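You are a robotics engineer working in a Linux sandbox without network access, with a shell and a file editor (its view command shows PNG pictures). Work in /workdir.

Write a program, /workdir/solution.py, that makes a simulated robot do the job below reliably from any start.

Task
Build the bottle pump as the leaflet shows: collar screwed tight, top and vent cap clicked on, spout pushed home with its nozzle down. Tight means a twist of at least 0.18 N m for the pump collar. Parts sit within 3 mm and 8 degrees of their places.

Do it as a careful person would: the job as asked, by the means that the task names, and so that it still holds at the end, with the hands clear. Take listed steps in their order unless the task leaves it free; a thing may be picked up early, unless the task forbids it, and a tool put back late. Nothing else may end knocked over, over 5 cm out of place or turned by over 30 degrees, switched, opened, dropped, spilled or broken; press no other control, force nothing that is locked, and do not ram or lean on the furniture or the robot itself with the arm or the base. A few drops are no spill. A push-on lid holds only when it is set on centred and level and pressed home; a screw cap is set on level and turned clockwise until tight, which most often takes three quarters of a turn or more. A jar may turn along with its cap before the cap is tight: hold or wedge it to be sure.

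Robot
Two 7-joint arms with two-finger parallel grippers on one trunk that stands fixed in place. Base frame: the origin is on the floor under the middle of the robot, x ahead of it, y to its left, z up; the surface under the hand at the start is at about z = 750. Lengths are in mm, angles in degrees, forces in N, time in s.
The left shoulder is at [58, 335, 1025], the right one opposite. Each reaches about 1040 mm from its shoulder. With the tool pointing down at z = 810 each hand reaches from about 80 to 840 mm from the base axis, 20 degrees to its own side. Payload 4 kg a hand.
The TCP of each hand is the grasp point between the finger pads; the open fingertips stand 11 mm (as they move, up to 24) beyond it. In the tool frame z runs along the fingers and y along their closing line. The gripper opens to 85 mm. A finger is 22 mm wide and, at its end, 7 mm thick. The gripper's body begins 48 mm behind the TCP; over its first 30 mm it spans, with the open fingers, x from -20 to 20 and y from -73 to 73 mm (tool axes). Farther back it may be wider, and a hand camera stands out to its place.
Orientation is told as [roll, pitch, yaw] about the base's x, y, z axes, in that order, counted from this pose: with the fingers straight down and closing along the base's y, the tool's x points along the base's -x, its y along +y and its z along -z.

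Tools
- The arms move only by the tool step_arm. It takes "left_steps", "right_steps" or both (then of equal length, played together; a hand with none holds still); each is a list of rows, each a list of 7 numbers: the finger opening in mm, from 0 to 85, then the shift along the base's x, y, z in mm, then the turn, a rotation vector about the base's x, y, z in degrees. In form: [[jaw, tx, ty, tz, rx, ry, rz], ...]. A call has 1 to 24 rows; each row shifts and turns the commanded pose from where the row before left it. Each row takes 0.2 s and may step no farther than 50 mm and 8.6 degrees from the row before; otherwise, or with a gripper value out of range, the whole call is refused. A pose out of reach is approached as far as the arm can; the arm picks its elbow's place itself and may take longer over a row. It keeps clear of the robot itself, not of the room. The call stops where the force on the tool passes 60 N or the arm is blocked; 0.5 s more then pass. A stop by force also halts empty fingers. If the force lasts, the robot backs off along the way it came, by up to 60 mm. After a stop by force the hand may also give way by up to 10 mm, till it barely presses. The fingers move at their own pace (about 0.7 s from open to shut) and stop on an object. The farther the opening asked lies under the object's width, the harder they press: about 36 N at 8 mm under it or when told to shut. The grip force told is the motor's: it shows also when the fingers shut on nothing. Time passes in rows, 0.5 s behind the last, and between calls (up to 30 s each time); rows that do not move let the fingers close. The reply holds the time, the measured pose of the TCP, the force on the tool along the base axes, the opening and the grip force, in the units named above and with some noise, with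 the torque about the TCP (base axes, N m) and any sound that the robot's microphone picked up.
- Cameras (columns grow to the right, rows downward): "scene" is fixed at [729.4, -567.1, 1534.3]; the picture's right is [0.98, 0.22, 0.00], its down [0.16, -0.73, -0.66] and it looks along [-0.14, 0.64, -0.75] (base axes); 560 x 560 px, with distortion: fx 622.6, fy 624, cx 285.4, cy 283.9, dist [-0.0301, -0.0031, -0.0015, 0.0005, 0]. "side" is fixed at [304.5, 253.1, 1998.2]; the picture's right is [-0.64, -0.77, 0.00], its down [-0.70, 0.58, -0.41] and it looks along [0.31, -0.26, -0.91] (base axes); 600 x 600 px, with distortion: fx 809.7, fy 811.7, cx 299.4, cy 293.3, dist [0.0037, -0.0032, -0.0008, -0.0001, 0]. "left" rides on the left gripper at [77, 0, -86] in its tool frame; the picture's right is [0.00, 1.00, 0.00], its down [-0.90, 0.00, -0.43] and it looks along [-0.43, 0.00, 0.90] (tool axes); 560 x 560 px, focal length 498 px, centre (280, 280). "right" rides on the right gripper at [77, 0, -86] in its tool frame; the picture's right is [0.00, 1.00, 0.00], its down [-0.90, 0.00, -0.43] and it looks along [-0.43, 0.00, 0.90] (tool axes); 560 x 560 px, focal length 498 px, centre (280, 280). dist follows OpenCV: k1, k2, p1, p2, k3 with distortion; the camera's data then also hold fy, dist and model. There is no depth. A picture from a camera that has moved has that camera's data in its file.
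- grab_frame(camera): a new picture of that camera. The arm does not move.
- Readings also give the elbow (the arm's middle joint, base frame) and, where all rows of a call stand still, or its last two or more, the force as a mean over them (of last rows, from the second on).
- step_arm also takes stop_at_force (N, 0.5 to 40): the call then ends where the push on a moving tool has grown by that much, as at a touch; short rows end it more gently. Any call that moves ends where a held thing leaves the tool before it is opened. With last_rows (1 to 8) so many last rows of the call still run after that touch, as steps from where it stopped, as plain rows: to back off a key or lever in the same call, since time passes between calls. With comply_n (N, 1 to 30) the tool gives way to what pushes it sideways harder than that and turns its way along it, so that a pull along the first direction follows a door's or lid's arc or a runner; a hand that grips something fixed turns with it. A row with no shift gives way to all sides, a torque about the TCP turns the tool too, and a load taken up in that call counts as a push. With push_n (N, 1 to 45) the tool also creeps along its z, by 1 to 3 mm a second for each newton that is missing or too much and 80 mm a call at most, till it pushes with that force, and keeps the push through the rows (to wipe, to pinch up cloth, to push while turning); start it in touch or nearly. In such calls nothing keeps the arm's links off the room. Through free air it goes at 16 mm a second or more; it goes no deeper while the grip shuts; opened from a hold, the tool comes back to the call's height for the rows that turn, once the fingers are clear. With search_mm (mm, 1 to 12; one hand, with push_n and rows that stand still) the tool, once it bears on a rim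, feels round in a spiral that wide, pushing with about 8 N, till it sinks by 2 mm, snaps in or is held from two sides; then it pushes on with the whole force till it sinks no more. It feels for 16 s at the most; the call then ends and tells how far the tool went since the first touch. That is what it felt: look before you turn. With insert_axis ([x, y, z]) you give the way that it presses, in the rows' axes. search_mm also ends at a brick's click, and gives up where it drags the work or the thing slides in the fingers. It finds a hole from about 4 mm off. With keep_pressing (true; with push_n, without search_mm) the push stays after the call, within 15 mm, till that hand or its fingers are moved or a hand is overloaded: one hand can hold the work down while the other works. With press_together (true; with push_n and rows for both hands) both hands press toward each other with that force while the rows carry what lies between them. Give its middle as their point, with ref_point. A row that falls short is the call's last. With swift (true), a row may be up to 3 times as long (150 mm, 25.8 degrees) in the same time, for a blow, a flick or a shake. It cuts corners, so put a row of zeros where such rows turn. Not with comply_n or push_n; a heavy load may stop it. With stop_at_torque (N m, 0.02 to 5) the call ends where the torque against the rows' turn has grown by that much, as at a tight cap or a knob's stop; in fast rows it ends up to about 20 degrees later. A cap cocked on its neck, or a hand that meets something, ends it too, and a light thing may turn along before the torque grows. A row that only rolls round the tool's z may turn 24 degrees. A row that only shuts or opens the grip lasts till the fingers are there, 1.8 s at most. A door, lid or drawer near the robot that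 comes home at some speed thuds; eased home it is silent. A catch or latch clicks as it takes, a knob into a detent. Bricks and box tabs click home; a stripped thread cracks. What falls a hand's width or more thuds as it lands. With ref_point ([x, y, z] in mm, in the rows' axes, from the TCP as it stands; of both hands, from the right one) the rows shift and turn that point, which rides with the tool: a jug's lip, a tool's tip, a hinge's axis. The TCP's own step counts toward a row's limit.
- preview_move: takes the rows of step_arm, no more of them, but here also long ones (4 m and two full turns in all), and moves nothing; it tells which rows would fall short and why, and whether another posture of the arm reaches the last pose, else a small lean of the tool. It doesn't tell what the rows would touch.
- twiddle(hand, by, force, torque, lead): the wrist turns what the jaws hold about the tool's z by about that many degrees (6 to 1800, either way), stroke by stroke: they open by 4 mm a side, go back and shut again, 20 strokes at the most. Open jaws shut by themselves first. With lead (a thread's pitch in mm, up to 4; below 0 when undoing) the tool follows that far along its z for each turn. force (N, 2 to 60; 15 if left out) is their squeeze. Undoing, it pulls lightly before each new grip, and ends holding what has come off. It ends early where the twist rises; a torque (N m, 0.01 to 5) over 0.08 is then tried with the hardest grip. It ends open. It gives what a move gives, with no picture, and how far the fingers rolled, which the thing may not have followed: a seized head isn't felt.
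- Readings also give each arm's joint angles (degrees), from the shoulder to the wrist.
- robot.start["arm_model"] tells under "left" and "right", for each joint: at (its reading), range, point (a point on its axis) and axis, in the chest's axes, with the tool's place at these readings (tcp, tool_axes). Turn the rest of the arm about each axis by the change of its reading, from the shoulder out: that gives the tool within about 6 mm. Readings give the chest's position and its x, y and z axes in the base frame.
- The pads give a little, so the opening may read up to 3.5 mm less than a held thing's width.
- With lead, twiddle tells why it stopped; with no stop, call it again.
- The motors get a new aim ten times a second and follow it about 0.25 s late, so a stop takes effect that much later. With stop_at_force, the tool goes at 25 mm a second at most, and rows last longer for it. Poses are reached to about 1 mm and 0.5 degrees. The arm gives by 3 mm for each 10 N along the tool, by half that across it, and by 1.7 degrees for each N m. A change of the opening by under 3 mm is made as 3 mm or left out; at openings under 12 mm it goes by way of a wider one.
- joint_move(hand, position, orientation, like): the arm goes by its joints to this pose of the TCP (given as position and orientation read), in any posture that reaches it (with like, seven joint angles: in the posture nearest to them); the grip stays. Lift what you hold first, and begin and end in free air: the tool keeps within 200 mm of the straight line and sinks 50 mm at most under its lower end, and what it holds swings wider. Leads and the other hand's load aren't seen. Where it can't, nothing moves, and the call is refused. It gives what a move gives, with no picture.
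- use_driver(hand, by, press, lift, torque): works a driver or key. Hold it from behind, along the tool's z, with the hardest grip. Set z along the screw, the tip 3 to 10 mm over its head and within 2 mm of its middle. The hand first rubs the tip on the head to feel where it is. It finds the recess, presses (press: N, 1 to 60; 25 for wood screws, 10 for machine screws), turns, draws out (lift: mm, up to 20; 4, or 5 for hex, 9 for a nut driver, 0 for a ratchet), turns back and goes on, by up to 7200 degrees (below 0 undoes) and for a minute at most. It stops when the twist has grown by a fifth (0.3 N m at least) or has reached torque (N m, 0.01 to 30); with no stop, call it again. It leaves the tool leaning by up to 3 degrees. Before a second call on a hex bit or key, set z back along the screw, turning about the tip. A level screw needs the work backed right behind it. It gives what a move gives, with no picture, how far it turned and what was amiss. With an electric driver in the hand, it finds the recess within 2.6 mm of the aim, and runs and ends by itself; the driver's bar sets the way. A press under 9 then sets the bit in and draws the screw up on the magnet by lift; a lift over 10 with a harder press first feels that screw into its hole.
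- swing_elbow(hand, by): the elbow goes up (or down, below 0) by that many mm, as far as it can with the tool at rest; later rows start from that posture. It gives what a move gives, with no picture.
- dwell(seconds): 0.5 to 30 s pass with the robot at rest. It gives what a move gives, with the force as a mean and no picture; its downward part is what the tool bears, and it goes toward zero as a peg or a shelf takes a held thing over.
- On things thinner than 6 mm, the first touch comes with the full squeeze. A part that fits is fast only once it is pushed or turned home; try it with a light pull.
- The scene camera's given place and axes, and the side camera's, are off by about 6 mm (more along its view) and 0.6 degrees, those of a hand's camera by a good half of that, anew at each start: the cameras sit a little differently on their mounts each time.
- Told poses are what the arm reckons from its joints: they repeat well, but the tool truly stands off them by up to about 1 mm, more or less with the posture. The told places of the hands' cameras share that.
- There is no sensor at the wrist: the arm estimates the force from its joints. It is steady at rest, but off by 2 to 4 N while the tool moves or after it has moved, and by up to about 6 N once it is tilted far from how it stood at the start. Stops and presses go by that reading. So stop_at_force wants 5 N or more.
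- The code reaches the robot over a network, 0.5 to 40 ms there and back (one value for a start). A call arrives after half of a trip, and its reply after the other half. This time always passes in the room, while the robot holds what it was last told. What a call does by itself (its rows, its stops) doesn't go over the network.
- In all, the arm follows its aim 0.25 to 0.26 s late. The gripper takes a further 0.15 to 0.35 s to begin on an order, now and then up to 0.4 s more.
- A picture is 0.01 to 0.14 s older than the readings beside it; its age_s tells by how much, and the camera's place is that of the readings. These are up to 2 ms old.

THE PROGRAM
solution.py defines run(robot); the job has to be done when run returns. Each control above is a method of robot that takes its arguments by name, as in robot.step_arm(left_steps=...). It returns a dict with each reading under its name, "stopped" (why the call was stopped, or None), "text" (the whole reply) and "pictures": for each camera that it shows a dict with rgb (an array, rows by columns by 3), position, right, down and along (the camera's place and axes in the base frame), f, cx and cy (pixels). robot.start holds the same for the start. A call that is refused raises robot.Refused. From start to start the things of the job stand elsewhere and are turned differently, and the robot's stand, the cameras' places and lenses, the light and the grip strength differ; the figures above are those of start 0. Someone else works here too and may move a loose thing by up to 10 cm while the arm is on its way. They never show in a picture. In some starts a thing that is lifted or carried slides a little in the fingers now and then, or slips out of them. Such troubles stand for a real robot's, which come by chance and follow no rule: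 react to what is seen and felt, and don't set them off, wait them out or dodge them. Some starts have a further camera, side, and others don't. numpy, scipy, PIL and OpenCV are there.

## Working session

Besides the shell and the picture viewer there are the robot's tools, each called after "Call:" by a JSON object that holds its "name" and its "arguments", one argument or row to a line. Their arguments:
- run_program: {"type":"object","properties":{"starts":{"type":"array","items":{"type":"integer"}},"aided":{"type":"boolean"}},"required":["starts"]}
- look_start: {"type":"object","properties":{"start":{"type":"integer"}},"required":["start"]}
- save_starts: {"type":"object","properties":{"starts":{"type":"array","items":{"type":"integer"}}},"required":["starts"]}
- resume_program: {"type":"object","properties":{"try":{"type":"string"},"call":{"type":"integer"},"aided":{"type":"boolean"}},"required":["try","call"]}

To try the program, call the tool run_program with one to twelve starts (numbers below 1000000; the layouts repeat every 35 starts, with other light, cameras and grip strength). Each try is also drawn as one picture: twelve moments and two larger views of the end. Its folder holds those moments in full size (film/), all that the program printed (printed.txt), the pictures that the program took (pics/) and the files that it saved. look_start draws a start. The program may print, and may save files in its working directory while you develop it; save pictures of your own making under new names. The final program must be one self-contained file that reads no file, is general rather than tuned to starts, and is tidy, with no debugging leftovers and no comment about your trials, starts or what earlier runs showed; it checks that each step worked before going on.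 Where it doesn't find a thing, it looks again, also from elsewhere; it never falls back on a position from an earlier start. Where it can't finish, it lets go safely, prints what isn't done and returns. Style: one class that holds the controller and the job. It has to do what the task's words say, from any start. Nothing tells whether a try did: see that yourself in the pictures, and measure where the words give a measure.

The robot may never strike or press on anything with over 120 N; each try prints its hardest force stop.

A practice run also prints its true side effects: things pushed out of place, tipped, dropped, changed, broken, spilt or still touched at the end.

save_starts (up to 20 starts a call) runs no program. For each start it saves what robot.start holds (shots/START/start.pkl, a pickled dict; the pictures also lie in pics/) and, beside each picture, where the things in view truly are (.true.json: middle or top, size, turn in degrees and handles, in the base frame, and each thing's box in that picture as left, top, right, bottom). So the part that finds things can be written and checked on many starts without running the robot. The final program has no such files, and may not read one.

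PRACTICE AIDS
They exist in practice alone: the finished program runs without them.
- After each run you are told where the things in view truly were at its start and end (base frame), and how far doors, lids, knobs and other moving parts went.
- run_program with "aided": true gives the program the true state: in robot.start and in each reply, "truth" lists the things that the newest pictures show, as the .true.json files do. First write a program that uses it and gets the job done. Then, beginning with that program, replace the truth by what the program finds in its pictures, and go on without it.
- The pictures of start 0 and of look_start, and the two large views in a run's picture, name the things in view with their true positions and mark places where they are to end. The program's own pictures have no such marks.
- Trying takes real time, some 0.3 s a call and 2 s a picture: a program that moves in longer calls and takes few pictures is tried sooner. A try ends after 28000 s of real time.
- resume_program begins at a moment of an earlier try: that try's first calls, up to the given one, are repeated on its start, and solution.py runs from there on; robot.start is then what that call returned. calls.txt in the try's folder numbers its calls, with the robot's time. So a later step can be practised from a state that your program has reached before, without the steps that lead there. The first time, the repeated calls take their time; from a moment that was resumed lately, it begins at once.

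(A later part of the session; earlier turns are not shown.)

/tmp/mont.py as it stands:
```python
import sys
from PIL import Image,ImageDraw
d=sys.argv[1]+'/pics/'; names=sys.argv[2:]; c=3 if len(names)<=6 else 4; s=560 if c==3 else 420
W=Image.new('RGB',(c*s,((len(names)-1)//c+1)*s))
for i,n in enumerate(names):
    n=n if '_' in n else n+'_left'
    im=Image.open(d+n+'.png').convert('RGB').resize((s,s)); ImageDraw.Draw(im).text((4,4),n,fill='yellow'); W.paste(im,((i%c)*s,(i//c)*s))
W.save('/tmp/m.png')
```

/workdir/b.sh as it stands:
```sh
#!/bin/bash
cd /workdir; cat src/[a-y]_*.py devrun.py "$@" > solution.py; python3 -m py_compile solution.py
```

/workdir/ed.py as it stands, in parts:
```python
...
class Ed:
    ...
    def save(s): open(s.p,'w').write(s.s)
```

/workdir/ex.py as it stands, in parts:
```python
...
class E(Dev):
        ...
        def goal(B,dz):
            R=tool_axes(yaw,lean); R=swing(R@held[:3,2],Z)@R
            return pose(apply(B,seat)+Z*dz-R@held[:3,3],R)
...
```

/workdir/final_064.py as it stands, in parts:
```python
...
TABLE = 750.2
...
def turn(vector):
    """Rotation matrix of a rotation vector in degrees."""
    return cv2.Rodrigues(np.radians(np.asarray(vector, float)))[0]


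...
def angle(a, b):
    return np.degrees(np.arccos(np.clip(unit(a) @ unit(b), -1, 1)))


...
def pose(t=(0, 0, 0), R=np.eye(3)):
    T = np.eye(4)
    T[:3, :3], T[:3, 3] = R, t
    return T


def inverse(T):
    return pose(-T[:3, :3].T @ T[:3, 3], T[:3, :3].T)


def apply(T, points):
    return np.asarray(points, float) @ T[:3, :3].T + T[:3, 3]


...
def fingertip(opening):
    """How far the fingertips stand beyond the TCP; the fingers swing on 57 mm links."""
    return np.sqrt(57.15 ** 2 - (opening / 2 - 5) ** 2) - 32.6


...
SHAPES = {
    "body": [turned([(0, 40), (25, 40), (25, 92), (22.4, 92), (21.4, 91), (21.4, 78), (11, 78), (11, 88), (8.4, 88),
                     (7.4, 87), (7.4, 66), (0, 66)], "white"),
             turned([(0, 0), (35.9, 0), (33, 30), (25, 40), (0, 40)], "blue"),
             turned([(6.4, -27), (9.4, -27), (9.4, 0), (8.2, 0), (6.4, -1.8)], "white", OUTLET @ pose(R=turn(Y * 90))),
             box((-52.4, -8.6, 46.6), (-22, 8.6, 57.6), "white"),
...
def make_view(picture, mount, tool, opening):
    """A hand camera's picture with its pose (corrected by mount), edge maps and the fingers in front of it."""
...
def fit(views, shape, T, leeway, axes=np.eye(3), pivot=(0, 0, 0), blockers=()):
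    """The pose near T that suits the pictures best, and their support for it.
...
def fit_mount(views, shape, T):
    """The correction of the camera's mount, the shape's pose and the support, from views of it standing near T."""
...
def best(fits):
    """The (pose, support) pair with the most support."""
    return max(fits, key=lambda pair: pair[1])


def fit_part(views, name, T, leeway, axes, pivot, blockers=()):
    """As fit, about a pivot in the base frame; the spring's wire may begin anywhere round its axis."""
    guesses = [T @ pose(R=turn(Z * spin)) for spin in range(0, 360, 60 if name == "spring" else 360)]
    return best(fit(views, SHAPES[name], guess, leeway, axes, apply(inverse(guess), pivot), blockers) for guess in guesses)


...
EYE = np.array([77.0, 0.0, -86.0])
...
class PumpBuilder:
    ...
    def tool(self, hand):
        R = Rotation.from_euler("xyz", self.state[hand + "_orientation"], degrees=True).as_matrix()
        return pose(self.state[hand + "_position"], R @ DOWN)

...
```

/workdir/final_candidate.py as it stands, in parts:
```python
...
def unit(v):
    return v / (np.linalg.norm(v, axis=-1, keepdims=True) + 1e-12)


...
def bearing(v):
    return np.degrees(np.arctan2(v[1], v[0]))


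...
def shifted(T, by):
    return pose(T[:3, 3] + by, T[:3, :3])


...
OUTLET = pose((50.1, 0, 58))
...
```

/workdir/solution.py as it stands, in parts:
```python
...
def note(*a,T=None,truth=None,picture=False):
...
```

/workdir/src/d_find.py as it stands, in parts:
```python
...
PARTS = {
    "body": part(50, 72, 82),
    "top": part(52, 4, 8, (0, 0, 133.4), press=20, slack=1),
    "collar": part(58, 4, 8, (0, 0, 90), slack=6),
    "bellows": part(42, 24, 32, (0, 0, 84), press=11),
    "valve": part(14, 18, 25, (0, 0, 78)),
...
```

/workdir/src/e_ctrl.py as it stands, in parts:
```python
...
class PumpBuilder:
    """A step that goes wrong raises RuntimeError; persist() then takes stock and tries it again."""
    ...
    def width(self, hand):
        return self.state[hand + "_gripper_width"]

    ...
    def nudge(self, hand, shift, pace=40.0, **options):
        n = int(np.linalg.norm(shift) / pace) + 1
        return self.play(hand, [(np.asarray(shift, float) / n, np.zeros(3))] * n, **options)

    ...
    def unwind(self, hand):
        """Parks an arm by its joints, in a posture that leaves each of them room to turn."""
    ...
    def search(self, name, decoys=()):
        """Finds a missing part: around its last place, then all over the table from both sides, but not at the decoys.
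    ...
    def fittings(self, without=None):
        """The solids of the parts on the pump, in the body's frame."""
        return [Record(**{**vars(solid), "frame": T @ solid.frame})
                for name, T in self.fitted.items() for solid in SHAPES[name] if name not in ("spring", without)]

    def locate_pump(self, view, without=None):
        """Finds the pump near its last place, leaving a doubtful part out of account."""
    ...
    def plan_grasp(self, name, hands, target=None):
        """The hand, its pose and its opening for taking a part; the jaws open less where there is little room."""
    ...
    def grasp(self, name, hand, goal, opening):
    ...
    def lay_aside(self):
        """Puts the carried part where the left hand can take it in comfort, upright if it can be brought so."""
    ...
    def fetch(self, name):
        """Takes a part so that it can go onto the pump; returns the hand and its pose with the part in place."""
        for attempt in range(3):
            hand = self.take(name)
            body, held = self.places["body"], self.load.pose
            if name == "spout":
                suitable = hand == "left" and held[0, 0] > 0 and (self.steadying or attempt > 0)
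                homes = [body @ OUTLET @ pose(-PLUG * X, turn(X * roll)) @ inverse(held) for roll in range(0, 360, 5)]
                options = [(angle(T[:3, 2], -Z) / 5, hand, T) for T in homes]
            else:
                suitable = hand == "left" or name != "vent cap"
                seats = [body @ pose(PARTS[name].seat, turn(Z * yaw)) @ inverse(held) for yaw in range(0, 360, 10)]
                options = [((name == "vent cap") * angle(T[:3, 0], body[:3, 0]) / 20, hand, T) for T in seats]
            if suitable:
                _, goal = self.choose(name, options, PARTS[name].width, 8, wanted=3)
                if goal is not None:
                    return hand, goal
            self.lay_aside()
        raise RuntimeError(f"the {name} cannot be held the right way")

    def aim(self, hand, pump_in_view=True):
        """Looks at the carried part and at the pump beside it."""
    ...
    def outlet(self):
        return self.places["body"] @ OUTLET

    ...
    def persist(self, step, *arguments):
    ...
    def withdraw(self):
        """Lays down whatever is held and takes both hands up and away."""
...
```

```bash
cd /workdir && cat > /tmp/rp.py <<'E'
import sys,json,time; sys.path.insert(0,'/workdir')
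from final_064 import *
from PIL import Image
CAM=pose(EYE,np.array([[0,1,0],[-0.903,0,-0.43],[-0.43,0,0.903]]).T)
def load(d,n,w,mount=pose()):
    p=json.load(open(f'{d}/pics/{n}_left.json')); p['rgb']=np.array(Image.open(f'{d}/pics/{n}_left.png').convert('RGB'))
    told=pose(p['position'],np.array([p['right'],p['down'],p['along']]).T)
    return make_view(p,mount,told@inverse(CAM),w)
if __name__=='__main__':
    d='/workdir/runs/064_start212'
    import glob,os
    ns=sorted(int(os.path.basename(f).split('_')[0]) for f in glob.glob(d+'/pics/*_left.json'))
    print(ns[:16])
    cal=[n for n in ns if 60<n<92][-4:]; print(cal)
    views=[load(d,n,85) for n in cal]
    b=best(fit(views,SHAPES['body'],pose((x,0,TABLE),turn(Z*-95)),[6,6,0,0,0,6]) for x in (430,410))[0]
    mount,b,sup=fit_mount(views,SHAPES['body'],b); print(mount[:3,3],sup)
    np.save('/tmp/mount212.npy',mount)
    for n in (590,593):
        v=load(d,n,12,mount); axes=v.tool[:3,:3]; tips=apply(v.tool,Z*fingertip(12))
        print(n,'tool',v.tool[:3,3].round(),angle(axes[:,2],-Z).round())
        for sw in range(-40,41,10):
            res=[]
            for roll in (-80,-60,60,80):
                held=pose(Z*(fingertip(12)-11),turn(Y*sw))@pose(-58*X,turn(X*(180+roll)))
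                res.append(fit_part([v],'spout',v.tool@held,[6,1,4,10,5,1],axes,tips))
            T,s=best(res); h=inverse(v.tool)@T
            print(sw,round(s,2),'pitch in base',np.degrees(np.arcsin(T[2,0])).round(1),'plug',T[:3,3].round(1),'held',h[:3,3].round(1))
E
python3 /tmp/rp.py
```

```text
[0, 12, 17, 21, 26, 30, 37, 41, 66, 70, 75, 80, 84, 89, 119, 123]
[75, 80, 84, 89]Traceback (most recent call last):
  File "/tmp/rp.py", line 15, in <module>
    views=[load(d,n,85) for n in cal]
           ~~~~^^^^^^^^
  File "/tmp/rp.py", line 6, in load
    p=json.load(open(f'{d}/pics/{n}_left.json')); p['rgb']=np.array(Image.open(f'{d}/pics/{n}_left.png').convert('RGB'))
                ~~~~^^^^^^^^^^^^^^^^^^^^^^^^^^^
FileNotFoundError: [Errno 2] No such file or directory: '/workdir/runs/064_start212/pics/75_left.json'
```

```bash
cd /workdir && sed -i "s#pics/{n}_left#pics/{n:03d}_left#g" /tmp/rp.py && python3 /tmp/rp.py
```

```text
[0, 12, 17, 21, 26, 30, 37, 41, 66, 70, 75, 80, 84, 89, 119, 123]
[75, 80, 84, 89]
[-1.97429084  1.0110481  -6.2842106 ] 0.803571780533906
590 tool [452. 154. 834.] 10.0
-40 0.45 pitch in base -32.0 plug [441.4  99.1 856.4] held [-59.1   0.2 -12.6]
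-30 0.45 pitch in base -30.1 plug [441.1  97.8 854.9] held [-60.2   0.2 -10.9]
-20 0.46 pitch in base -20.3 plug [440.9  89.6 841.5] held [-65.8   1.1   3.8]
-10 0.49 pitch in base -16.4 plug [442.1  87.2 835.9] held [-66.9   2.5   9.7]
0 0.52 pitch in base 0.5 plug [442.7  87.  811.8] held [-62.7   2.5  33.5]
10 0.71 pitch in base -1.0 plug [442.   82.2 809.4] held [-67.1   2.5  36.7]
20 0.71 pitch in base -1.4 plug [441.9  82.  809.6] held [-67.3   2.5  36.6]
30 0.39 pitch in base 31.3 plug [443.1  87.5 787.8] held [-58.   2.  57.]
40 0.44 pitch in base 34.3 plug [444.4  99.8 794.9] held [-47.1   1.2  47.9]
593 tool [450. 143. 832.] 10.0
-40 0.47 pitch in base -27.7 plug [438.3  84.2 849.6] held [-61.5   0.3  -7.1]
-30 0.47 pitch in base -27.5 plug [438.3  84.  849.4] held [-61.8   0.4  -6.9]
-20 0.45 pitch in base -21.7 plug [437.4  79.7 843.9] held [-65.2   0.1  -0.7]
-10 0.5 pitch in base -7.7 plug [436.6  74.4 823. ] held [-67.1  -0.3  20.7]
0 0.54 pitch in base -8.4 plug [437.7  72.9 820.9] held [-67.9   1.   23.1]
10 0.71 pitch in base -0.1 plug [439.4  71.2 807.3] held [-67.    2.5  36.7]
20 0.71 pitch in base -0.4 plug [439.3  71.1 807.5] held [-67.2   2.5  36.6]
30 0.45 pitch in base 29.7 plug [440.1  79.9 789.4] held [-55.5   0.9  52.9]
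40 0.48 pitch in base 35.7 plug [441.7  89.2 792.9] held [-46.8   0.8  47.9]
```

```bash
cd /workdir && cat > /tmp/rp2.py <<'E'
from rp import *
d='/workdir/runs/064_start212'; mount=np.load('/tmp/mount212.npy')
import glob,os
ns=[n for n in sorted(int(os.path.basename(f).split('_')[0]) for f in glob.glob(d+'/pics/*_left.json')) if n>=599]
fitted={k:pose(PARTS[k].seat) for k in ('top','collar','bellows','vent cap')}; fitted['collar'][2,3]=81
ext=[Record(**{**vars(s),'frame':T@s.frame}) for k,T in fitted.items() for s in SHAPES[k]]
body=pose((425,3,TABLE),turn(Z*78))
for n in ns:
    v=load(d,n,50,mount)
    body,s=best(fit([v],SHAPES['body']+ext,body@pose(R=turn(Z*a)),[4,4,0,0,0,4]) for a in (-4,0,4))
    pump=[(SHAPES['body']+ext,body)]
    out=[]
    for droop in (0,12,24):
      for depth in (18,6):
        T,sup=best(fit([v],SHAPES['spout'],body@OUTLET@pose(R=turn(Y*droop))@pose(-depth*X,turn(X*roll)),[4,0.5,0.5,12,2 if droop==0 else 5,1.5],body[:3,:3],(20 if droop==0 else depth,0,0),pump) for roll in range(0,360,30))
        U=inverse(body@OUTLET)@T
        out.append(f"{droop}/{depth}: {sup:.2f} {U[:3,3].round()} p{-np.degrees(np.arcsin(U[2,0])):.0f}")
    print(n,round(s,2),body[:2,3].round(),round(bearing(body[:3,0])),' | '.join(out))
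print(ns)
E
cd /tmp && python3 rp2.py; cd /workdir; python3 /tmp/mont.py runs/064_start212 647 676 699 $(ls runs/064_start212/pics/*_left.png | sed 's/.*\///; s/_.*//' | sort -n | tail -9 | awk 'NR%3==0')
```

```text
599 0.7 [427.   2.] 81 0/18: 0.69 [-9.  0.  2.] p8 | 0/6: 0.76 [-8.  0.  2.] p11 | 12/18: 0.74 [-7.  0.  4.] p13 | 12/6: 0.77 [-9.  0.  1.] p11 | 24/18: 0.72 [-7.  0.  4.] p14 | 24/6: 0.77 [-8.  0.  1.] p11
616 0.68 [427.   2.] 81 0/18: 0.59 [-9.  1.  1.] p5 | 0/6: 0.65 [-8.  1.  2.] p7 | 12/18: 0.76 [-7.  1.  4.] p13 | 12/6: 0.80 [-8.  1.  1.] p11 | 24/18: 0.73 [-6.  1.  4.] p14 | 24/6: 0.79 [-8.  1.  1.] p11
623 0.67 [427.   2.] 81 0/18: 0.60 [-31.   2.   1.] p2 | 0/6: 0.65 [-8.  1.  2.] p7 | 12/18: 0.74 [-6.  1.  4.] p14 | 12/6: 0.79 [-7.  0.  1.] p12 | 24/18: 0.74 [-6.  1.  4.] p14 | 24/6: 0.80 [-7.  0.  1.] p12
639 0.67 [427.   2.] 80 0/18: 0.54 [-25.   2.   1.] p3 | 0/6: 0.59 [-3.  0.  2.] p7 | 12/18: 0.74 [-5.  1.  4.] p15 | 12/6: 0.80 [-7.  1.  1.] p13 | 24/18: 0.70 [-5.  1.  4.] p15 | 24/6: 0.80 [-7.  1.  1.] p13
647 0.67 [426.   3.] 80 0/18: 0.56 [-27.   2.   1.] p4 | 0/6: 0.55 [-9.  1.  1.] p4 | 12/18: 0.75 [-5.  1.  4.] p15 | 12/6: 0.79 [-7.  1.  1.] p13 | 24/18: 0.69 [-5.  1.  5.] p17 | 24/6: 0.79 [-7.  1.  1.] p13
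668 0.66 [426.   3.] 80 0/18: 0.53 [-28.   3.   1.] p4 | 0/6: 0.47 [-7.  1.  1.] p1 | 12/18: 0.67 [-4.  1.  5.] p16 | 12/6: 0.79 [-6.  1.  2.] p16 | 24/18: 0.67 [-4.  1.  6.] p18 | 24/6: 0.79 [-6.  1.  2.] p15
676 0.68 [425.   4.] 79 0/18: 0.50 [-25.   2.   1.] p4 | 0/6: 0.50 [-7.  1.  2.] p5 | 12/18: 0.71 [-4.  1.  6.] p19 | 12/6: 0.78 [-6.  1.  2.] p16 | 24/18: 0.62 [-3.  1.  7.] p22 | 24/6: 0.78 [-6.  1.  2.] p16
692 0.67 [425.   3.] 79 0/18: 0.48 [-24.   2.   1.] p3 | 0/6: 0.54 [-8.  1.  1.] p6 | 12/18: 0.73 [-3.  1.  6.] p21 | 12/6: 0.79 [-6.  1.  2.] p17 | 24/18: 0.71 [-3.  1.  6.] p21 | 24/6: 0.79 [-6.  1.  2.] p17
699 0.68 [425.   3.] 78 0/18: 0.52 [-30.   3.   1.] p2 | 0/6: 0.55 [-8.  1.  2.] p7 | 12/18: 0.74 [-3.  1.  6.] p21 | 12/6: 0.79 [-6.  1.  2.] p18 | 24/18: 0.66 [-3.  1.  7.] p23 | 24/6: 0.79 [-5.  1.  2.] p18
716 0.67 [425.   3.] 79 0/18: 0.44 [-25.   2.   1.] p4 | 0/6: 0.46 [-6.  1.  0.] p2 | 12/18: 0.57 [-31.   3.   3.] p10 | 12/6: 0.80 [-5.  1.  2.] p21 | 24/18: 0.71 [-2.  1.  7.] p24 | 24/6: 0.81 [-5.  1.  2.] p22
723 0.7 [424.   3.] 78 0/18: 0.33 [-8.  0. -0.] p-1 | 0/6: 0.38 [-1.  0.  2.] p6 | 12/18: 0.36 [-14.   1.   8.] p25 | 12/6: 0.42 [-2.  1.  1.] p11 | 24/18: 0.38 [-4.  1. 10.] p34 | 24/6: 0.41 [-9.  1.  3.] p34
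745 0.7 [424.   4.] 78 0/18: 0.41 [-30.  -0.   1.] p1 | 0/6: 0.40 [1. 0. 3.] p9 | 12/18: 0.34 [-12.   1.   6.] p19 | 12/6: 0.40 [-1.  0.  1.] p11 | 24/18: 0.36 [-14.   1.  10.] p32 | 24/6: 0.41 [-6.  0.  3.] p29
752 0.72 [424.   4.] 77 0/18: 0.41 [-30.  -0.   1.] p1 | 0/6: 0.40 [1. 0. 3.] p7 | 12/18: 0.36 [-13.   0.   7.] p23 | 12/6: 0.44 [-1.  0.  1.] p11 | 24/18: 0.37 [-13.   1.   8.] p28 | 24/6: 0.43 [-1.  0.  1.] p11
768 0.71 [423.   4.] 77 0/18: 0.42 [-30.   0.   0.] p1 | 0/6: 0.37 [-3.  0.  1.] p5 | 12/18: 0.31 [-12.   0.   5.] p17 | 12/6: 0.44 [-1.  0.  1.] p11 | 24/18: 0.37 [-2.  2. 10.] p34 | 24/6: 0.43 [-7.  0.  3.] p28
776 0.71 [423.   4.] 76 0/18: 0.43 [-30.  -0.   1.] p1 | 0/6: 0.40 [0. 0. 2.] p8 | 12/18: 0.36 [-12.   0.   6.] p19 | 12/6: 0.44 [-1.  0.  2.] p12 | 24/18: 0.38 [-4.  0. 10.] p33 | 24/6: 0.45 [-1.  0.  2.] p12
792 0.7 [423.   4.] 77 0/18: 0.39 [-1.  0.  1.] p5 | 0/6: 0.40 [-3.  1. -0.] p1 | 12/18: 0.37 [-13.   1.   8.] p25 | 12/6: 0.43 [-1.  0.  2.] p13 | 24/18: 0.42 [-2.  1. 10.] p37 | 24/6: 0.44 [-7.  1.  3.] p34
799 0.69 [423.   4.] 77 0/18: 0.42 [-30.  -1.   0.] p1 | 0/6: 0.41 [ 0. -0.  3.] p8 | 12/18: 0.38 [-13.  -0.   7.] p22 | 12/6: 0.46 [-7. -0.  3.] p30 | 24/18: 0.36 [-13.  -0.   8.] p27 | 24/6: 0.46 [-8.  0.  3.] p34
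821 0.68 [423.   4.] 76 0/18: 0.33 [-29.  -1.   0.] p-0 | 0/6: 0.39 [-0.  0.  2.] p6 | 12/18: 0.35 [-13.   0.   6.] p21 | 12/6: 0.43 [-2.  0.  1.] p12 | 24/18: 0.34 [-14.   0.   9.] p28 | 24/6: 0.43 [-8.  0.  3.] p36
828 0.71 [422.   5.] 75 0/18: 0.41 [-30.  -0.   1.] p1 | 0/6: 0.39 [-1.  0.  1.] p6 | 12/18: 0.32 [-13.   0.   6.] p21 | 12/6: 0.45 [-2.  0.  1.] p11 | 24/18: 0.42 [-3.  0. 10.] p32 | 24/6: 0.45 [-2.  0.  1.] p11
[599, 616, 623, 639, 647, 668, 676, 692, 699, 716, 723, 745, 752, 768, 776, 792, 799, 821, 828]
```

View /tmp/m.png

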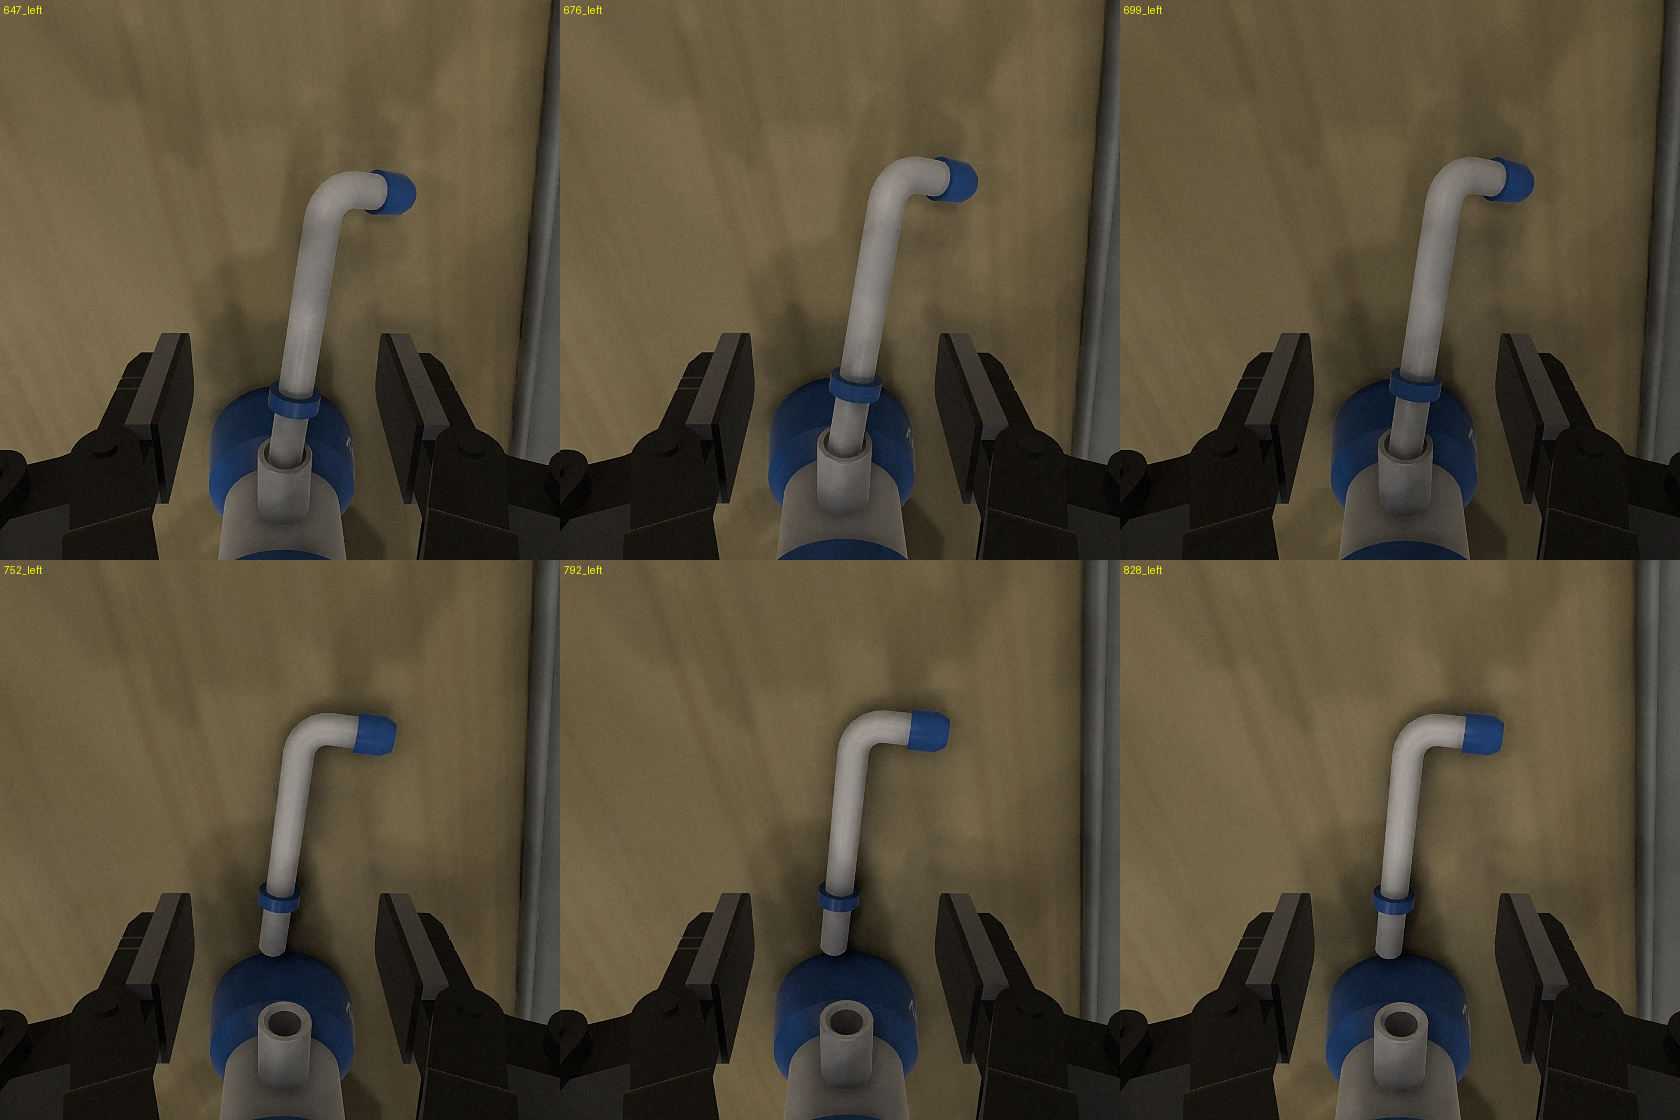

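```bash
cd /workdir && cat runs/0{45,46,47,48,49,50,5[3-9],6[0135]}_*/log.txt 2>/dev/null | grep "spout spout" | python3 -c "
import sys,re,numpy as np
r=[]
for l in sys.stdin:
    m=re.search(r'spout spout ([\d.]+) \[\s*(\S+)\s+(\S+)\s+(\S+?)\s*\]',l)
    if m: r.append([float(x) for x in m.groups()])
r=np.array(r); print(len(r)); print('support lowest',np.sort(r[:,0])[:20]); print('depth shallowest',np.sort(r[:,1])[-20:]); print('deepest',np.sort(r[:,1])[:10])
"; grep -n "def check_spout" -A 28 src/e_ctrl.py; grep -n "def grasp" -A 20 src/e_ctrl.py; grep -n "def retake" -A 10 src/e_ctrl.py
```

```text
333
support lowest [0.61 0.62 0.62 0.62 0.62 0.63 0.63 0.63 0.63 0.63 0.64 0.64 0.64 0.64
 0.64 0.64 0.64 0.64 0.64 0.64]
depth shallowest [-15.5 -15.5 -15.4 -15.4 -15.4 -15.4 -15.3 -15.2 -15.2 -15.1 -15.1 -15.1
 -15.1 -15.  -14.7 -14.3 -14.  -14.  -13.9 -13.8]
deepest [-25.7 -25.7 -25.7 -25.7 -25.7 -25.7 -25.7 -25.7 -25.7 -25.7]
862:    def check_spout(self):
863-        """Looks at the spout in the outlet; returns its depth and the turn of its nozzle from straight down."""
864-        self.opening["left"] = 50.0
865-        self.glide("left", shifted(self.on_spout(0), Z * 25))
866-        view, spout = self.look("left"), self.fitted["spout"]
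867-        self.locate_pump(view, without="spout")
868-        del self.fitted["spout"]
869-        body = self.places["body"]
870-        pump = [(SHAPES["body"] + self.fittings(), body)]
871-        fits = [fit([view], SHAPES["spout"], body @ spout @ pose(R=turn(X * roll)), [4, 0.5, 0.5, 12, 2, 1.5],
872-                    body[:3, :3], (20, 0, 0), pump)
873-                for roll in range(0, 360, 30)]
874-        T, support = best(fits)
875-        if support < 0.35:
876-            self.places["spout"] = T
877-            self.missing.add("spout")
878-            raise RuntimeError("the spout is not in the outlet")
879-        T = inverse(self.outlet()) @ T
880-        roll = turn_of(swing(T[:3, 0], X) @ T[:3, :3])[0]
881-        note("spout", "spout", support, T[:3, 3].round(1), "roll %.1f" % roll, T=self.outlet() @ T)
882-        self.fitted["spout"] = OUTLET @ pose(T[0, 3] * X, turn(X * roll))
883-        return -T[0, 3], roll
884-
885-    def press_spout(self):
886-        """Pushes along the outlet till the right hand feels a firm push, then eases off; tells whether it felt one."""
887-        self.rest("left", 3)
888-        inward, idle, hardest = -self.outlet()[:3, 0], self.force("right"), 0
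889-        for wanted in (15, 4):
890-            for _ in range(10):
503:    def grasp(self, name, hand, goal, opening):
504-        spec, T = PARTS[name], self.places[name]
505-        over = goal @ pose(-Z * (apply(T, surface(name)[0])[:, 2].max() - goal[2, 3] + 30) / -goal[2, 2])
506-        self.opening[hand] = opening
507-        self.travel(hand, over)
508-        self.settle(hand, over, 0.7)
509-        if self.creep(hand, goal):
510-            self.jaws(hand, spec.width - 8)
511-        note("grip", name, self.width(hand), self.state[hand + "_gripper_force"], "short %.1f" % ((goal[:3, 3] - self.tool(hand)[:3, 3]) @ goal[:3, 2]))
512-        if not -3.5 < self.width(hand) - spec.width < (1.6 if stands(T) or name == "spout" else 3):
513-            self.let_go(hand)
514-            self.missing.add(name)
515-            raise RuntimeError(f"the fingers missed the {name}")
516-        self.load = Record(hand=hand, name=name, pose=inverse(self.tool(hand)) @ T, fallen=name != "spout" and not stands(T))
517-        self.load.pose[1, 3] -= (inverse(self.tool(hand)) @ goal @ pose(Z * fingertip(spec.width)))[1, 3]
518-        del self.places[name]
519-        self.nudge(hand, 10 * (Z - goal[:3, 2]), 10)
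520-
521-    def let_go(self, hand, back=45):
522-        self.load = None
523-        self.jaws(hand, self.width(hand) + 11)
707:    def retake(self, name, T):
708-        """Grips a part that was seen at T on the pump; if it was not seen, it has to be searched for."""
709-        self.places[name] = self.places["body"] @ pose(PARTS[name].seat) if T is None else T
710-        self.fitted.pop(name, None)
711-        self.missing.add(name)
712-        if T is not None:
713-            self.unsteady()
714-            self.grasp(name, *self.plan_grasp(name, HANDS))
715-            self.missing.remove(name)
716-
717-    def lower_onto_seat(self, name):
```

```bash
cd /workdir && ls *.py | tr '\n' ' '; python3 - <<'E'
p='src/e_ctrl.py'
s=open(p).read()
def rep(a,b):
    global s
    assert s.count(a)==1,(s.count(a),a)
    s=s.replace(a,b)
rep('''        fits = [fit([view], SHAPES["spout"], body @ spout @ pose(R=turn(X * roll)), [4, 0.5, 0.5, 12, 2, 1.5],
                    body[:3, :3], (20, 0, 0), pump)
                for roll in range(0, 360, 30)]
        T, support = best(fits)
        if support < 0.35:
            self.places["spout"] = T
            self.missing.add("spout")
            raise RuntimeError("the spout is not in the outlet")
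        T = inverse(self.outlet()) @ T
''','''        hanging = OUTLET @ pose(R=turn(Y * 14)) @ pose(-7 * X)
        seen, support = best(fit([view], SHAPES["spout"], body @ guess @ pose(R=turn(X * roll)), [4, 0.5, 0.5, 12, droop, 1.5],
                                 body[:3, :3], X * depth, pump)
                             for guess, depth, droop in ((spout, 20, 2), (hanging, 7, 5)) for roll in range(0, 360, 30))
        T = inverse(self.outlet()) @ seen
        if support < 0.5:
            self.places["spout"] = seen
            self.missing.add("spout")
            raise RuntimeError("the spout is not in the outlet")
        if T[0, 3] > -12:
            note("hanging", "spout", support, T[:3, 3].round(1), T=seen)
            self.places["spout"] = seen
            self.grasp("spout", *self.plan_grasp("spout", ["left"]), away=body[:3, 0] * 30)
            raise RuntimeError("the spout hung loose in the outlet")
''')
rep('''    def grasp(self, name, hand, goal, opening):
        spec, T''','''    def grasp(self, name, hand, goal, opening, away=None):
        """Shuts the hand on a part, and lifts it a little or draws it away by the given shift."""
        spec, T''')
rep('''        self.nudge(hand, 10 * (Z - goal[:3, 2]), 10)
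''','''        self.nudge(hand, 10 * (Z - goal[:3, 2]) if away is None else away, 10)
''')
rep('''                    return hand, goal
            self.lay_aside()
''','''                    return hand, goal
            self.lay_aside()
            if suitable:
                self.unwind(hand)
''')
open(p,'w').write(s)
E
python3 final.py; cp solution.py /tmp/cur.py; grep -ln "resume\|robot.start.get('arm\|pickle.load" *.py
```

```text
bench.py bench2.py bench3.py dev.py devrun.py ds.py dv.py e.py e1.py e10.py e11.py e12.py e13.py e14.py e15.py e2.py e20.py e21.py e22.py e23.py e3.py e4.py e5.py e6.py e7.py e8.py e9.py ed.py ev1.py evg.py evs.py ex.py fake.py final.py final_062.py final_064.py final_candidate.py mkplaces.py mkx3.py sb_a.py sb_c.py sb_e.py sb_f.py sb_list.py solution.py st.py t.py t1.py t2.py t3.py util.py vv.py x1.py x2.py x3.py x4.py x5.py x6.py xlib.py unused attrs set()
1815 lines; longest [126, 127, 127, 127, 128, 128, 128, 128, 128, 128, 129, 130] over 130: 0
util.py
x5.py
```

```bash
cd /workdir && nproc && cat > /tmp/t5.py <<'E'
import sys,glob,re,pickle,time; sys.path.insert(0,'/tmp')
from cur import *
from multiprocessing import Pool
def one(a):
    d,n=a
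    k=pickle.load(open(f'{d}/p{n:03d}.pkl','rb'))
    b=PumpBuilder.__new__(PumpBuilder); b.state=k['l']; b.places=k['places']; b.fitted=k['fitted']; b.load=None; b.missing=set()
    p=dict(k['p']); p['rgb']=cv2.imdecode(p['rgb'],1)
    view=make_view(p,k['mount']['left'],b.tool('left'),b.width('left'))
    spout=b.fitted['spout']; b.locate_pump(view,without='spout'); del b.fitted['spout']
    body=b.places['body']; pump=[(SHAPES['body']+b.fittings(),body)]
    hanging = OUTLET @ pose(R=turn(Y * 14)) @ pose(-7 * X); out=[]; t=time.process_time()
    for guess, depth, droop in ((spout, 20, 2), (hanging, 7, 5)):
        T,s=best(fit([view], SHAPES["spout"], body @ guess @ pose(R=turn(X * roll)), [4, 0.5, 0.5, 12, droop, 1.5],body[:3, :3], X * depth, pump) for roll in range(0,360,30))
        out+=[s,(inverse(b.outlet())@T)[0,3]]
    return out+[time.process_time()-t]
jobs=[]
for d in sorted(glob.glob('/workdir/runs/06[135]_*')):
    for l in open(d+'/log.txt'):
        if 'spout spout' in l: jobs.append((d,int(re.search(r' p(\d+)',l).group(1))))
r=np.array(Pool(4).map(one,jobs)); np.set_printoptions(suppress=True,precision=2,linewidth=150)
print(len(r),'cpu',r[:,4].mean()); o=np.argsort(r[:,0]-r[:,2]); print(r[o[:14]])
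E
timeout 560 python3 /tmp/t5.py; cat x5.py | head -40
```

```text
2
96 cpu 3.886087531197917
[[  0.73 -25.6    0.74 -25.4    3.71]
 [  0.68 -17.21   0.69 -17.39   4.17]
 [  0.72 -25.58   0.73 -25.43   3.96]
 [  0.74 -15.84   0.75 -15.93   3.75]
 [  0.63 -17.57   0.64 -17.5    4.05]
 [  0.7  -18.13   0.71 -17.38   3.89]
 [  0.63 -25.45   0.64 -25.29   3.89]
 [  0.76 -17.33   0.77 -17.48   4.02]
 [  0.67 -16.23   0.68 -16.08   3.89]
 [  0.7  -25.4    0.7  -25.4    3.81]
 [  0.76 -17.59   0.77 -17.72   3.9 ]
 [  0.64 -25.14   0.64 -25.08   3.85]
 [  0.72 -15.55   0.73 -15.66   4.21]
 [  0.72 -16.     0.72 -16.21   3.93]]
def run(robot):
    global _S
    d=pickle.load(open('/workdir/runs/047_start83/p065.pkl','rb'))
    s=_S=Dev(robot); s.mount=d['mount']; s.places=d['places']; s.fitted=d['fitted']; s.load=Record(**d['load']); s.steadying=True; s.opening={'left':4.,'right':0.}
    hand='left'; mouth=s.outlet()
    print(s.width(hand))
    T = inverse(mouth) @ s.push_load(-mouth[:3, 0] * 22, 10)[1]
    print(T[:3,3], s.width(hand), s.state['text'])
    s.fitted["spout"] = OUTLET @ pose(T[0, 3] * X, swing(T[:3, 0], X) @ T[:3, :3]); s.load=None; s.jaws(hand,30)
    s.persist(s.push_spout_home); s.withdraw()
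```

```bash
cd /workdir && cat > x7.py <<'E'
class Shallow(Dev):
    depths=[8,5,10,3,12.5]
    def push_load(s,shift,force):
        if s.load.name=='spout' and s.depths:
            d=s.depths.pop(0); note('SHALLOW',d)
            T=super().push_load(unit(shift)*(4+d),force)
            return shifted(T,unit(shift)*(17-d))
        return super().push_load(shift,force)
def run(robot):
    global _S
    d=pickle.load(open('/workdir/runs/065_start212/p053.pkl','rb'))
    s=_S=Shallow(robot); s.mount=d['mount']; s.places=d['places']; s.fitted=d['fitted']
    s.persist(s.push_spout_home); s.withdraw()
E
./b.sh x7.py; sed -n 492,496p runs/065_start212/calls.txt
```

```text
492 653.1 s step_arm
493 653.9 s step_arm
494 653.9 s grab_frame
495 655.1 s preview_move
496 658.6 s step_arm
```

Call:
{"name": "resume_program", "arguments": {
  "try": "065_start212",
  "call": 494,
  "aided": true
}}

```text
start 212: the program crashed; ended at 1222 s after 407 calls; force stops 0; side effects: pump body is still touched; picture: runs/066_start212/film.png
truly, at the start (base frame, mm): pump body middle [581.0, -53.0, 801.0], turned 49.0 degrees; pump valve middle [594.0, 113.0, 771.0], turned -25.0 degrees; pump spring middle [726.0, 15.0, 775.0], turned -93.0 degrees; spring cap middle [690.0, 230.0, 763.0], turned 156.0 degrees; pump bellows middle [669.0, 154.0, 784.0], turned -62.0 degrees; pump spout middle [791.0, 235.0, 760.0], turned -117.0 degrees; vent cap middle [506.0, 48.0, 759.0], turned -20.0 degrees; pump collar middle [697.0, -214.0, 764.0], turned -163.0 degrees; pump top middle [565.0, -174.0, 767.0], turned -47.0 degrees; pump kit tray middle [662.0, 9.0, 773.0], turned -92.0 degrees
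truly, at the end (base frame, mm): pump body middle [424.0, 9.0, 796.0], turned 76.0 degrees; pump valve middle [424.0, 10.0, 844.0], turned -44.0 degrees; pump spring middle [425.0, 11.0, 848.0], turned -115.0 degrees; spring cap middle [425.0, 11.0, 870.0], turned 75.0 degrees; pump bellows middle [424.0, 10.0, 863.0], turned -94.0 degrees; pump spout middle [416.0, 221.0, 770.0], turned -1.0 degrees; vent cap middle [414.0, -33.0, 817.0], turned 89.0 degrees; pump collar middle [424.0, 10.0, 840.0], turned 163.0 degrees; pump top middle [424.0, 10.0, 896.0], turned -23.0 degrees; pump kit tray middle [662.0, 9.0, 773.0], turned -92.0 degrees
t in the outlet
Trying again because the spout is not in the outlet.
[164 p23 870s] TROUBLE the spout hung loose in the outlet
Trying again because the spout hung loose in the outlet.
[215 p30 938s] TROUBLE the spout is not in the outlet
Trying again because the spout is not in the outlet.
[245 p34 984s] TROUBLE the spout has left the fingers
Trying again because the spout has left the fingers.
[302 p42 1068s] TROUBLE the spout has left the fingers
Trying again because the spout has left the fingers.
[369 p51 1156s] TROUBLE the spout hung loose in the outlet
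Trying again because the spout hung loose in the outlet.
[373 p51 1162s] TROUBLE there is no place to set the spout down
Trying again because there is no place to set the spout down.
[373 p51 1162s] TROUBLE there is no place to set the spout down
Trying again because there is no place to set the spout down.
[407 p55 1222s] TROUBLE the spout has left the fingers
Traceback (most recent call last):
  File "solution.py", line 1892, in run
    s.persist(s.push_spout_home); s.withdraw()
    ~~~~~~~~~^^^^^^^^^^^^^^^^^^^
  File "solution.py", line 1786, in persist
    return step(*arguments)
  File "solution.py", line 1742, in push_spout_home
    self.plug_in_spout()
    ~~~~~~~~~~~~~~~~~~^^
  File "solution.py", line 1663, in plug_in_spout
    hand, home = self.fetch("spout")
                 ~~~~~~~~~~^^^^^^^^^
  File "solution.py", line 1490, in fetch
    hand = self.take(name)
  File "solution.py", line 1410, in take
    self.pick(name, target)
    ~~~~~~~~~^^^^^^^^^^^^^^
  File "solution.py", line 1328, in pick
    return self.grasp(name, *self.plan_grasp(name, hands, target))
           ~~~~~~~~~~^^^^^^^^^^^^^^^^^^^^^^^^^^^^^^^^^^^^^^^^^^^^^
  File "solution.py", line 1350, in grasp
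    self.nudge(hand, 10 * (Z - goal[:3, 2]) if away is None else away, 10)
    ~~~~~~~~~~^^^^^^^^^^^^^^^^^^^^^^^^^^^^^^^^^^^^^^^^^^^^^^^^^^^^^^^^^^^^
  File "solution.py", line 937, in nudge
    return self.play(hand, [(np.asarray(shift, float) / n, np.zeros(3))] * n, **options)
           ~~~~~~~~~^^^^^^^^^^^^^^^^^^^^^^^^^^^^^^^^^^^^^^^^^^^^^^^^^^^^^^^^^^^^^^^^^^^^
  File "solution.py", line 897, in play
    raise RuntimeError(f"the {lost.name} has left the fingers")
RuntimeError: the spout has left the fingers
```

```bash
cd /workdir && sed 's/ \+/ /g; s/\[ /[/g' runs/066_start212/log.txt | grep -v -e carry -e 'pump body' -e 'inspect spout' -e 'changed by as much' -e steady | cut -c1-140
```

```text
[13 p2 672s] choose left cost 7.6 gap 5.3 yaw 62 tilt 8
[22 p4 687s] both spout err [-0.5 -1.1 1.3] tilt 68/70
[23 p4 687s] choose left cost 7.6 gap 5.2 yaw 62 tilt 8
[27 p4 696s] grip spout 11.60 16.30 short 0.2
[29 p4 697s] choose left cost 3.3 gap 31.6 yaw -100 tilt 10
[34 p5 706s] load spout 0.67 [1.1 -0.4 -0. ] err [-0.8 0.4 0.9] tilt 76/77
[37 p6 708s] load spout 0.69 [-0.5 -0.1 -0.1] err [-1.2 0.2 0.6] tilt 77/77
[38 p6 709s] SHALLOW 8
[39 p6 711s] plug [-17.8 -0.2 -0.5] [0.7 0.8 0.1]
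[43 p7 714s] hanging spout 0.78 [-8.9 0.4 0.5] err [-1. -1.2 -0.2] tilt 77/74
[44 p7 714s] choose left cost 1.3 gap 5.6 yaw -99 tilt 6
[49 p7 723s] grip spout 11.60 17.50 short 0.4
[50 p7 724s] TROUBLE the spout hung loose in the outlet
[55 p7 731s] choose left cost 3.1 gap 3.3 yaw -135 tilt 0
[58 p7 738s] laid spout -3.40 ([742.0, 775.0], 45.0)
[71 p9 754s] choose left cost 1.7 gap 5.6 yaw -135 tilt 0
[79 p11 761s] both spout err [-0.6 0.1 -0. ] tilt 94/95
[80 p11 761s] choose left cost 3.7 gap 5.6 yaw -134 tilt 1
[84 p11 769s] grip spout 11.60 27.00 short -0.3
[86 p11 770s] choose left cost 3.6 gap 15.8 yaw -99 tilt 1
[90 p12 774s] load spout 0.68 [0.6 -0.8 0.3] err [-0.4 -1. -0.4] tilt 95/98
[93 p13 776s] load spout 0.68 [0. 0.1 -0.1] err [-1.3 -0.7 -0.2] tilt 95/98
[97 p13 780s] SHALLOW 5
[98 p13 781s] plug [-17.3 -0.1 -1.3] [-0.5 0.5 0.1]
[102 p14 784s] TROUBLE the spout is not in the outlet
[115 p16 804s] search spout 0.46 err [-0.6 -1. -1.8] tilt 92/95
[134 p20 834s] both spout err [-0.1 -0.7 -0.7] tilt 92/95
[135 p20 834s] choose left cost 4.0 gap 5.6 yaw -125 tilt 3
[139 p20 844s] grip spout 11.60 20.70 short -0.1
[141 p20 845s] choose left cost 4.9 gap 18.9 yaw -100 tilt 18
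[145 p21 848s] load spout 0.62 [-1.1 -0.5 1.6] err [-2.1 -1.3 -1.7] tilt 111/118
[148 p22 851s] load spout 0.64 [0.3 -0.3 0. ] err [-1.4 -1. -1.7] tilt 113/118
[152 p22 854s] SHALLOW 10
[153 p22 856s] plug [-16.9 0.5 0.1] [-0.6 0.7 -0.5]
[157 p23 859s] hanging spout 0.75 [-9.4 0.3 -0.4] err [-1.1 -0.4 0.2] tilt 111/111
[158 p23 859s] choose left cost 3.7 gap 5.6 yaw -100 tilt 24
[163 p23 869s] grip spout 11.60 19.60 short 0.4
[164 p23 870s] TROUBLE the spout hung loose in the outlet
[169 p23 877s] choose left cost 27.3 gap 3.1 yaw -135 tilt 20
[173 p23 887s] laid spout 4.20 ([750.0, 785.0], 46.0)
[195 p27 916s] both spout err [0.2 0.2 -0.5] tilt 92/95
[196 p27 916s] choose left cost 3.7 gap 5.6 yaw -137 tilt 3
[200 p27 926s] grip spout 11.60 17.40 short -0.3
[202 p27 927s] choose left cost 4.9 gap 18.1 yaw -101 tilt 18
[206 p28 930s] load spout 0.61 [-0.8 -0.7 2.8] err [-2.3 -1.1 -2.4] tilt 112/119
[209 p29 932s] load spout 0.64 [-0.2 0.2 -0.7] err [-2.2 -1.1 -0.8] tilt 114/119
[210 p29 934s] SHALLOW 3
[211 p29 935s] plug [-16.6 -0.2 0.2] [-0.4 -0.1 -0.7]
[212 p29 936s] heard thud
[215 p30 938s] TROUBLE the spout is not in the outlet
[228 p32 958s] search spout 0.46 err [-0.9 -0.3 -1.7] tilt 90/95
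[236 p34 969s] both spout err [-0.7 0. -0.5] tilt 92/95
[237 p34 969s] choose left cost 6.3 gap 5.6 yaw -72 tilt 3
[241 p34 981s] grip spout 11.60 19.40 short 0.1
[243 p34 982s] choose left cost 1.0 gap 8.1 yaw -135 tilt 0
[245 p34 984s] stop stopped in row 4 (left hand): the held thing left the tool; the commanded pose is now the measured one
[245 p34 984s] TROUBLE the spout has left the fingers
[254 p36 994s] search spout 0.51 err [-1.3 -0.5 -1.8] tilt 92/95
[262 p38 1004s] both spout err [-1.2 -0.1 -0.5] tilt 92/95
[263 p38 1004s] choose left cost 10.4 gap 5.6 yaw 126 tilt 3
[270 p38 1020s] grip spout 11.30 26.60 short 0.1
[272 p38 1021s] choose left cost 0.6 gap 8.1 yaw 90 tilt 0
[275 p38 1027s] laid spout -0.60 ([748.0, 772.0], 90.0)
[295 p42 1056s] both spout err [-0.7 -0.8 0. ] tilt 92/95
[296 p42 1056s] choose left cost 4.4 gap 5.6 yaw -90 tilt 3
[301 p42 1068s] grip spout 9.60 18.20 short 0.5
[302 p42 1068s] stop stopped in row 2 (left hand): the held thing left the tool; the commanded pose is now the measured one
[302 p42 1068s] TROUBLE the spout has left the fingers
[316 p44 1085s] search spout 0.60 err [-0.3 0.1 -2.9] tilt 92/95
[335 p48 1114s] both spout err [0.3 -0.2 0.4] tilt 92/95
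[336 p48 1114s] choose left cost 6.4 gap 5.6 yaw -90 tilt 3
[344 p48 1129s] grip spout 10.70 20.90 short -0.7
[346 p48 1130s] choose left cost 5.6 gap 16.1 yaw -104 tilt 2
[350 p49 1133s] load spout 0.62 [-0.9 -0.6 3.5] err [-1.5 -1.5 -2.4] tilt 92/98
[353 p50 1136s] load spout 0.65 [0.5 0.1 -0.2] err [-1.1 -1.6 -1.8] tilt 94/99
[357 p50 1139s] SHALLOW 12.50
[358 p50 1141s] plug [-17.2 -0.1 -0.1] [0. 1. 1.]
[362 p51 1144s] hanging spout 0.76 [-11. 0. 0.5] err [-0.7 -0.6 1.5] tilt 98/90
[363 p51 1144s] choose left cost 4.0 gap 5.6 yaw -104 tilt 29
[368 p51 1154s] grip spout 11.90 20.00 short 0.1
[369 p51 1156s] TROUBLE the spout hung loose in the outlet
[373 p51 1162s] TROUBLE there is no place to set the spout down
[373 p51 1162s] TROUBLE there is no place to set the spout down
[377 p51 1177s] choose left cost 15.3 gap 1.0 yaw -180 tilt 0
[381 p51 1188s] laid spout 1.30 ([747.0, 785.0], 1.0)
[401 p55 1212s] both spout err [-0.3 0. -0.9] tilt 91/95
[402 p55 1212s] choose left cost 3.4 gap 5.6 yaw -179 tilt 3
[406 p55 1220s] grip spout 11.30 16.20 short 0.2
[407 p55 1222s] stop stopped in row 2 (left hand): the held thing left the tool; the commanded pose is now the measured one
[407 p55 1222s] TROUBLE the spout has left the fingers
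```

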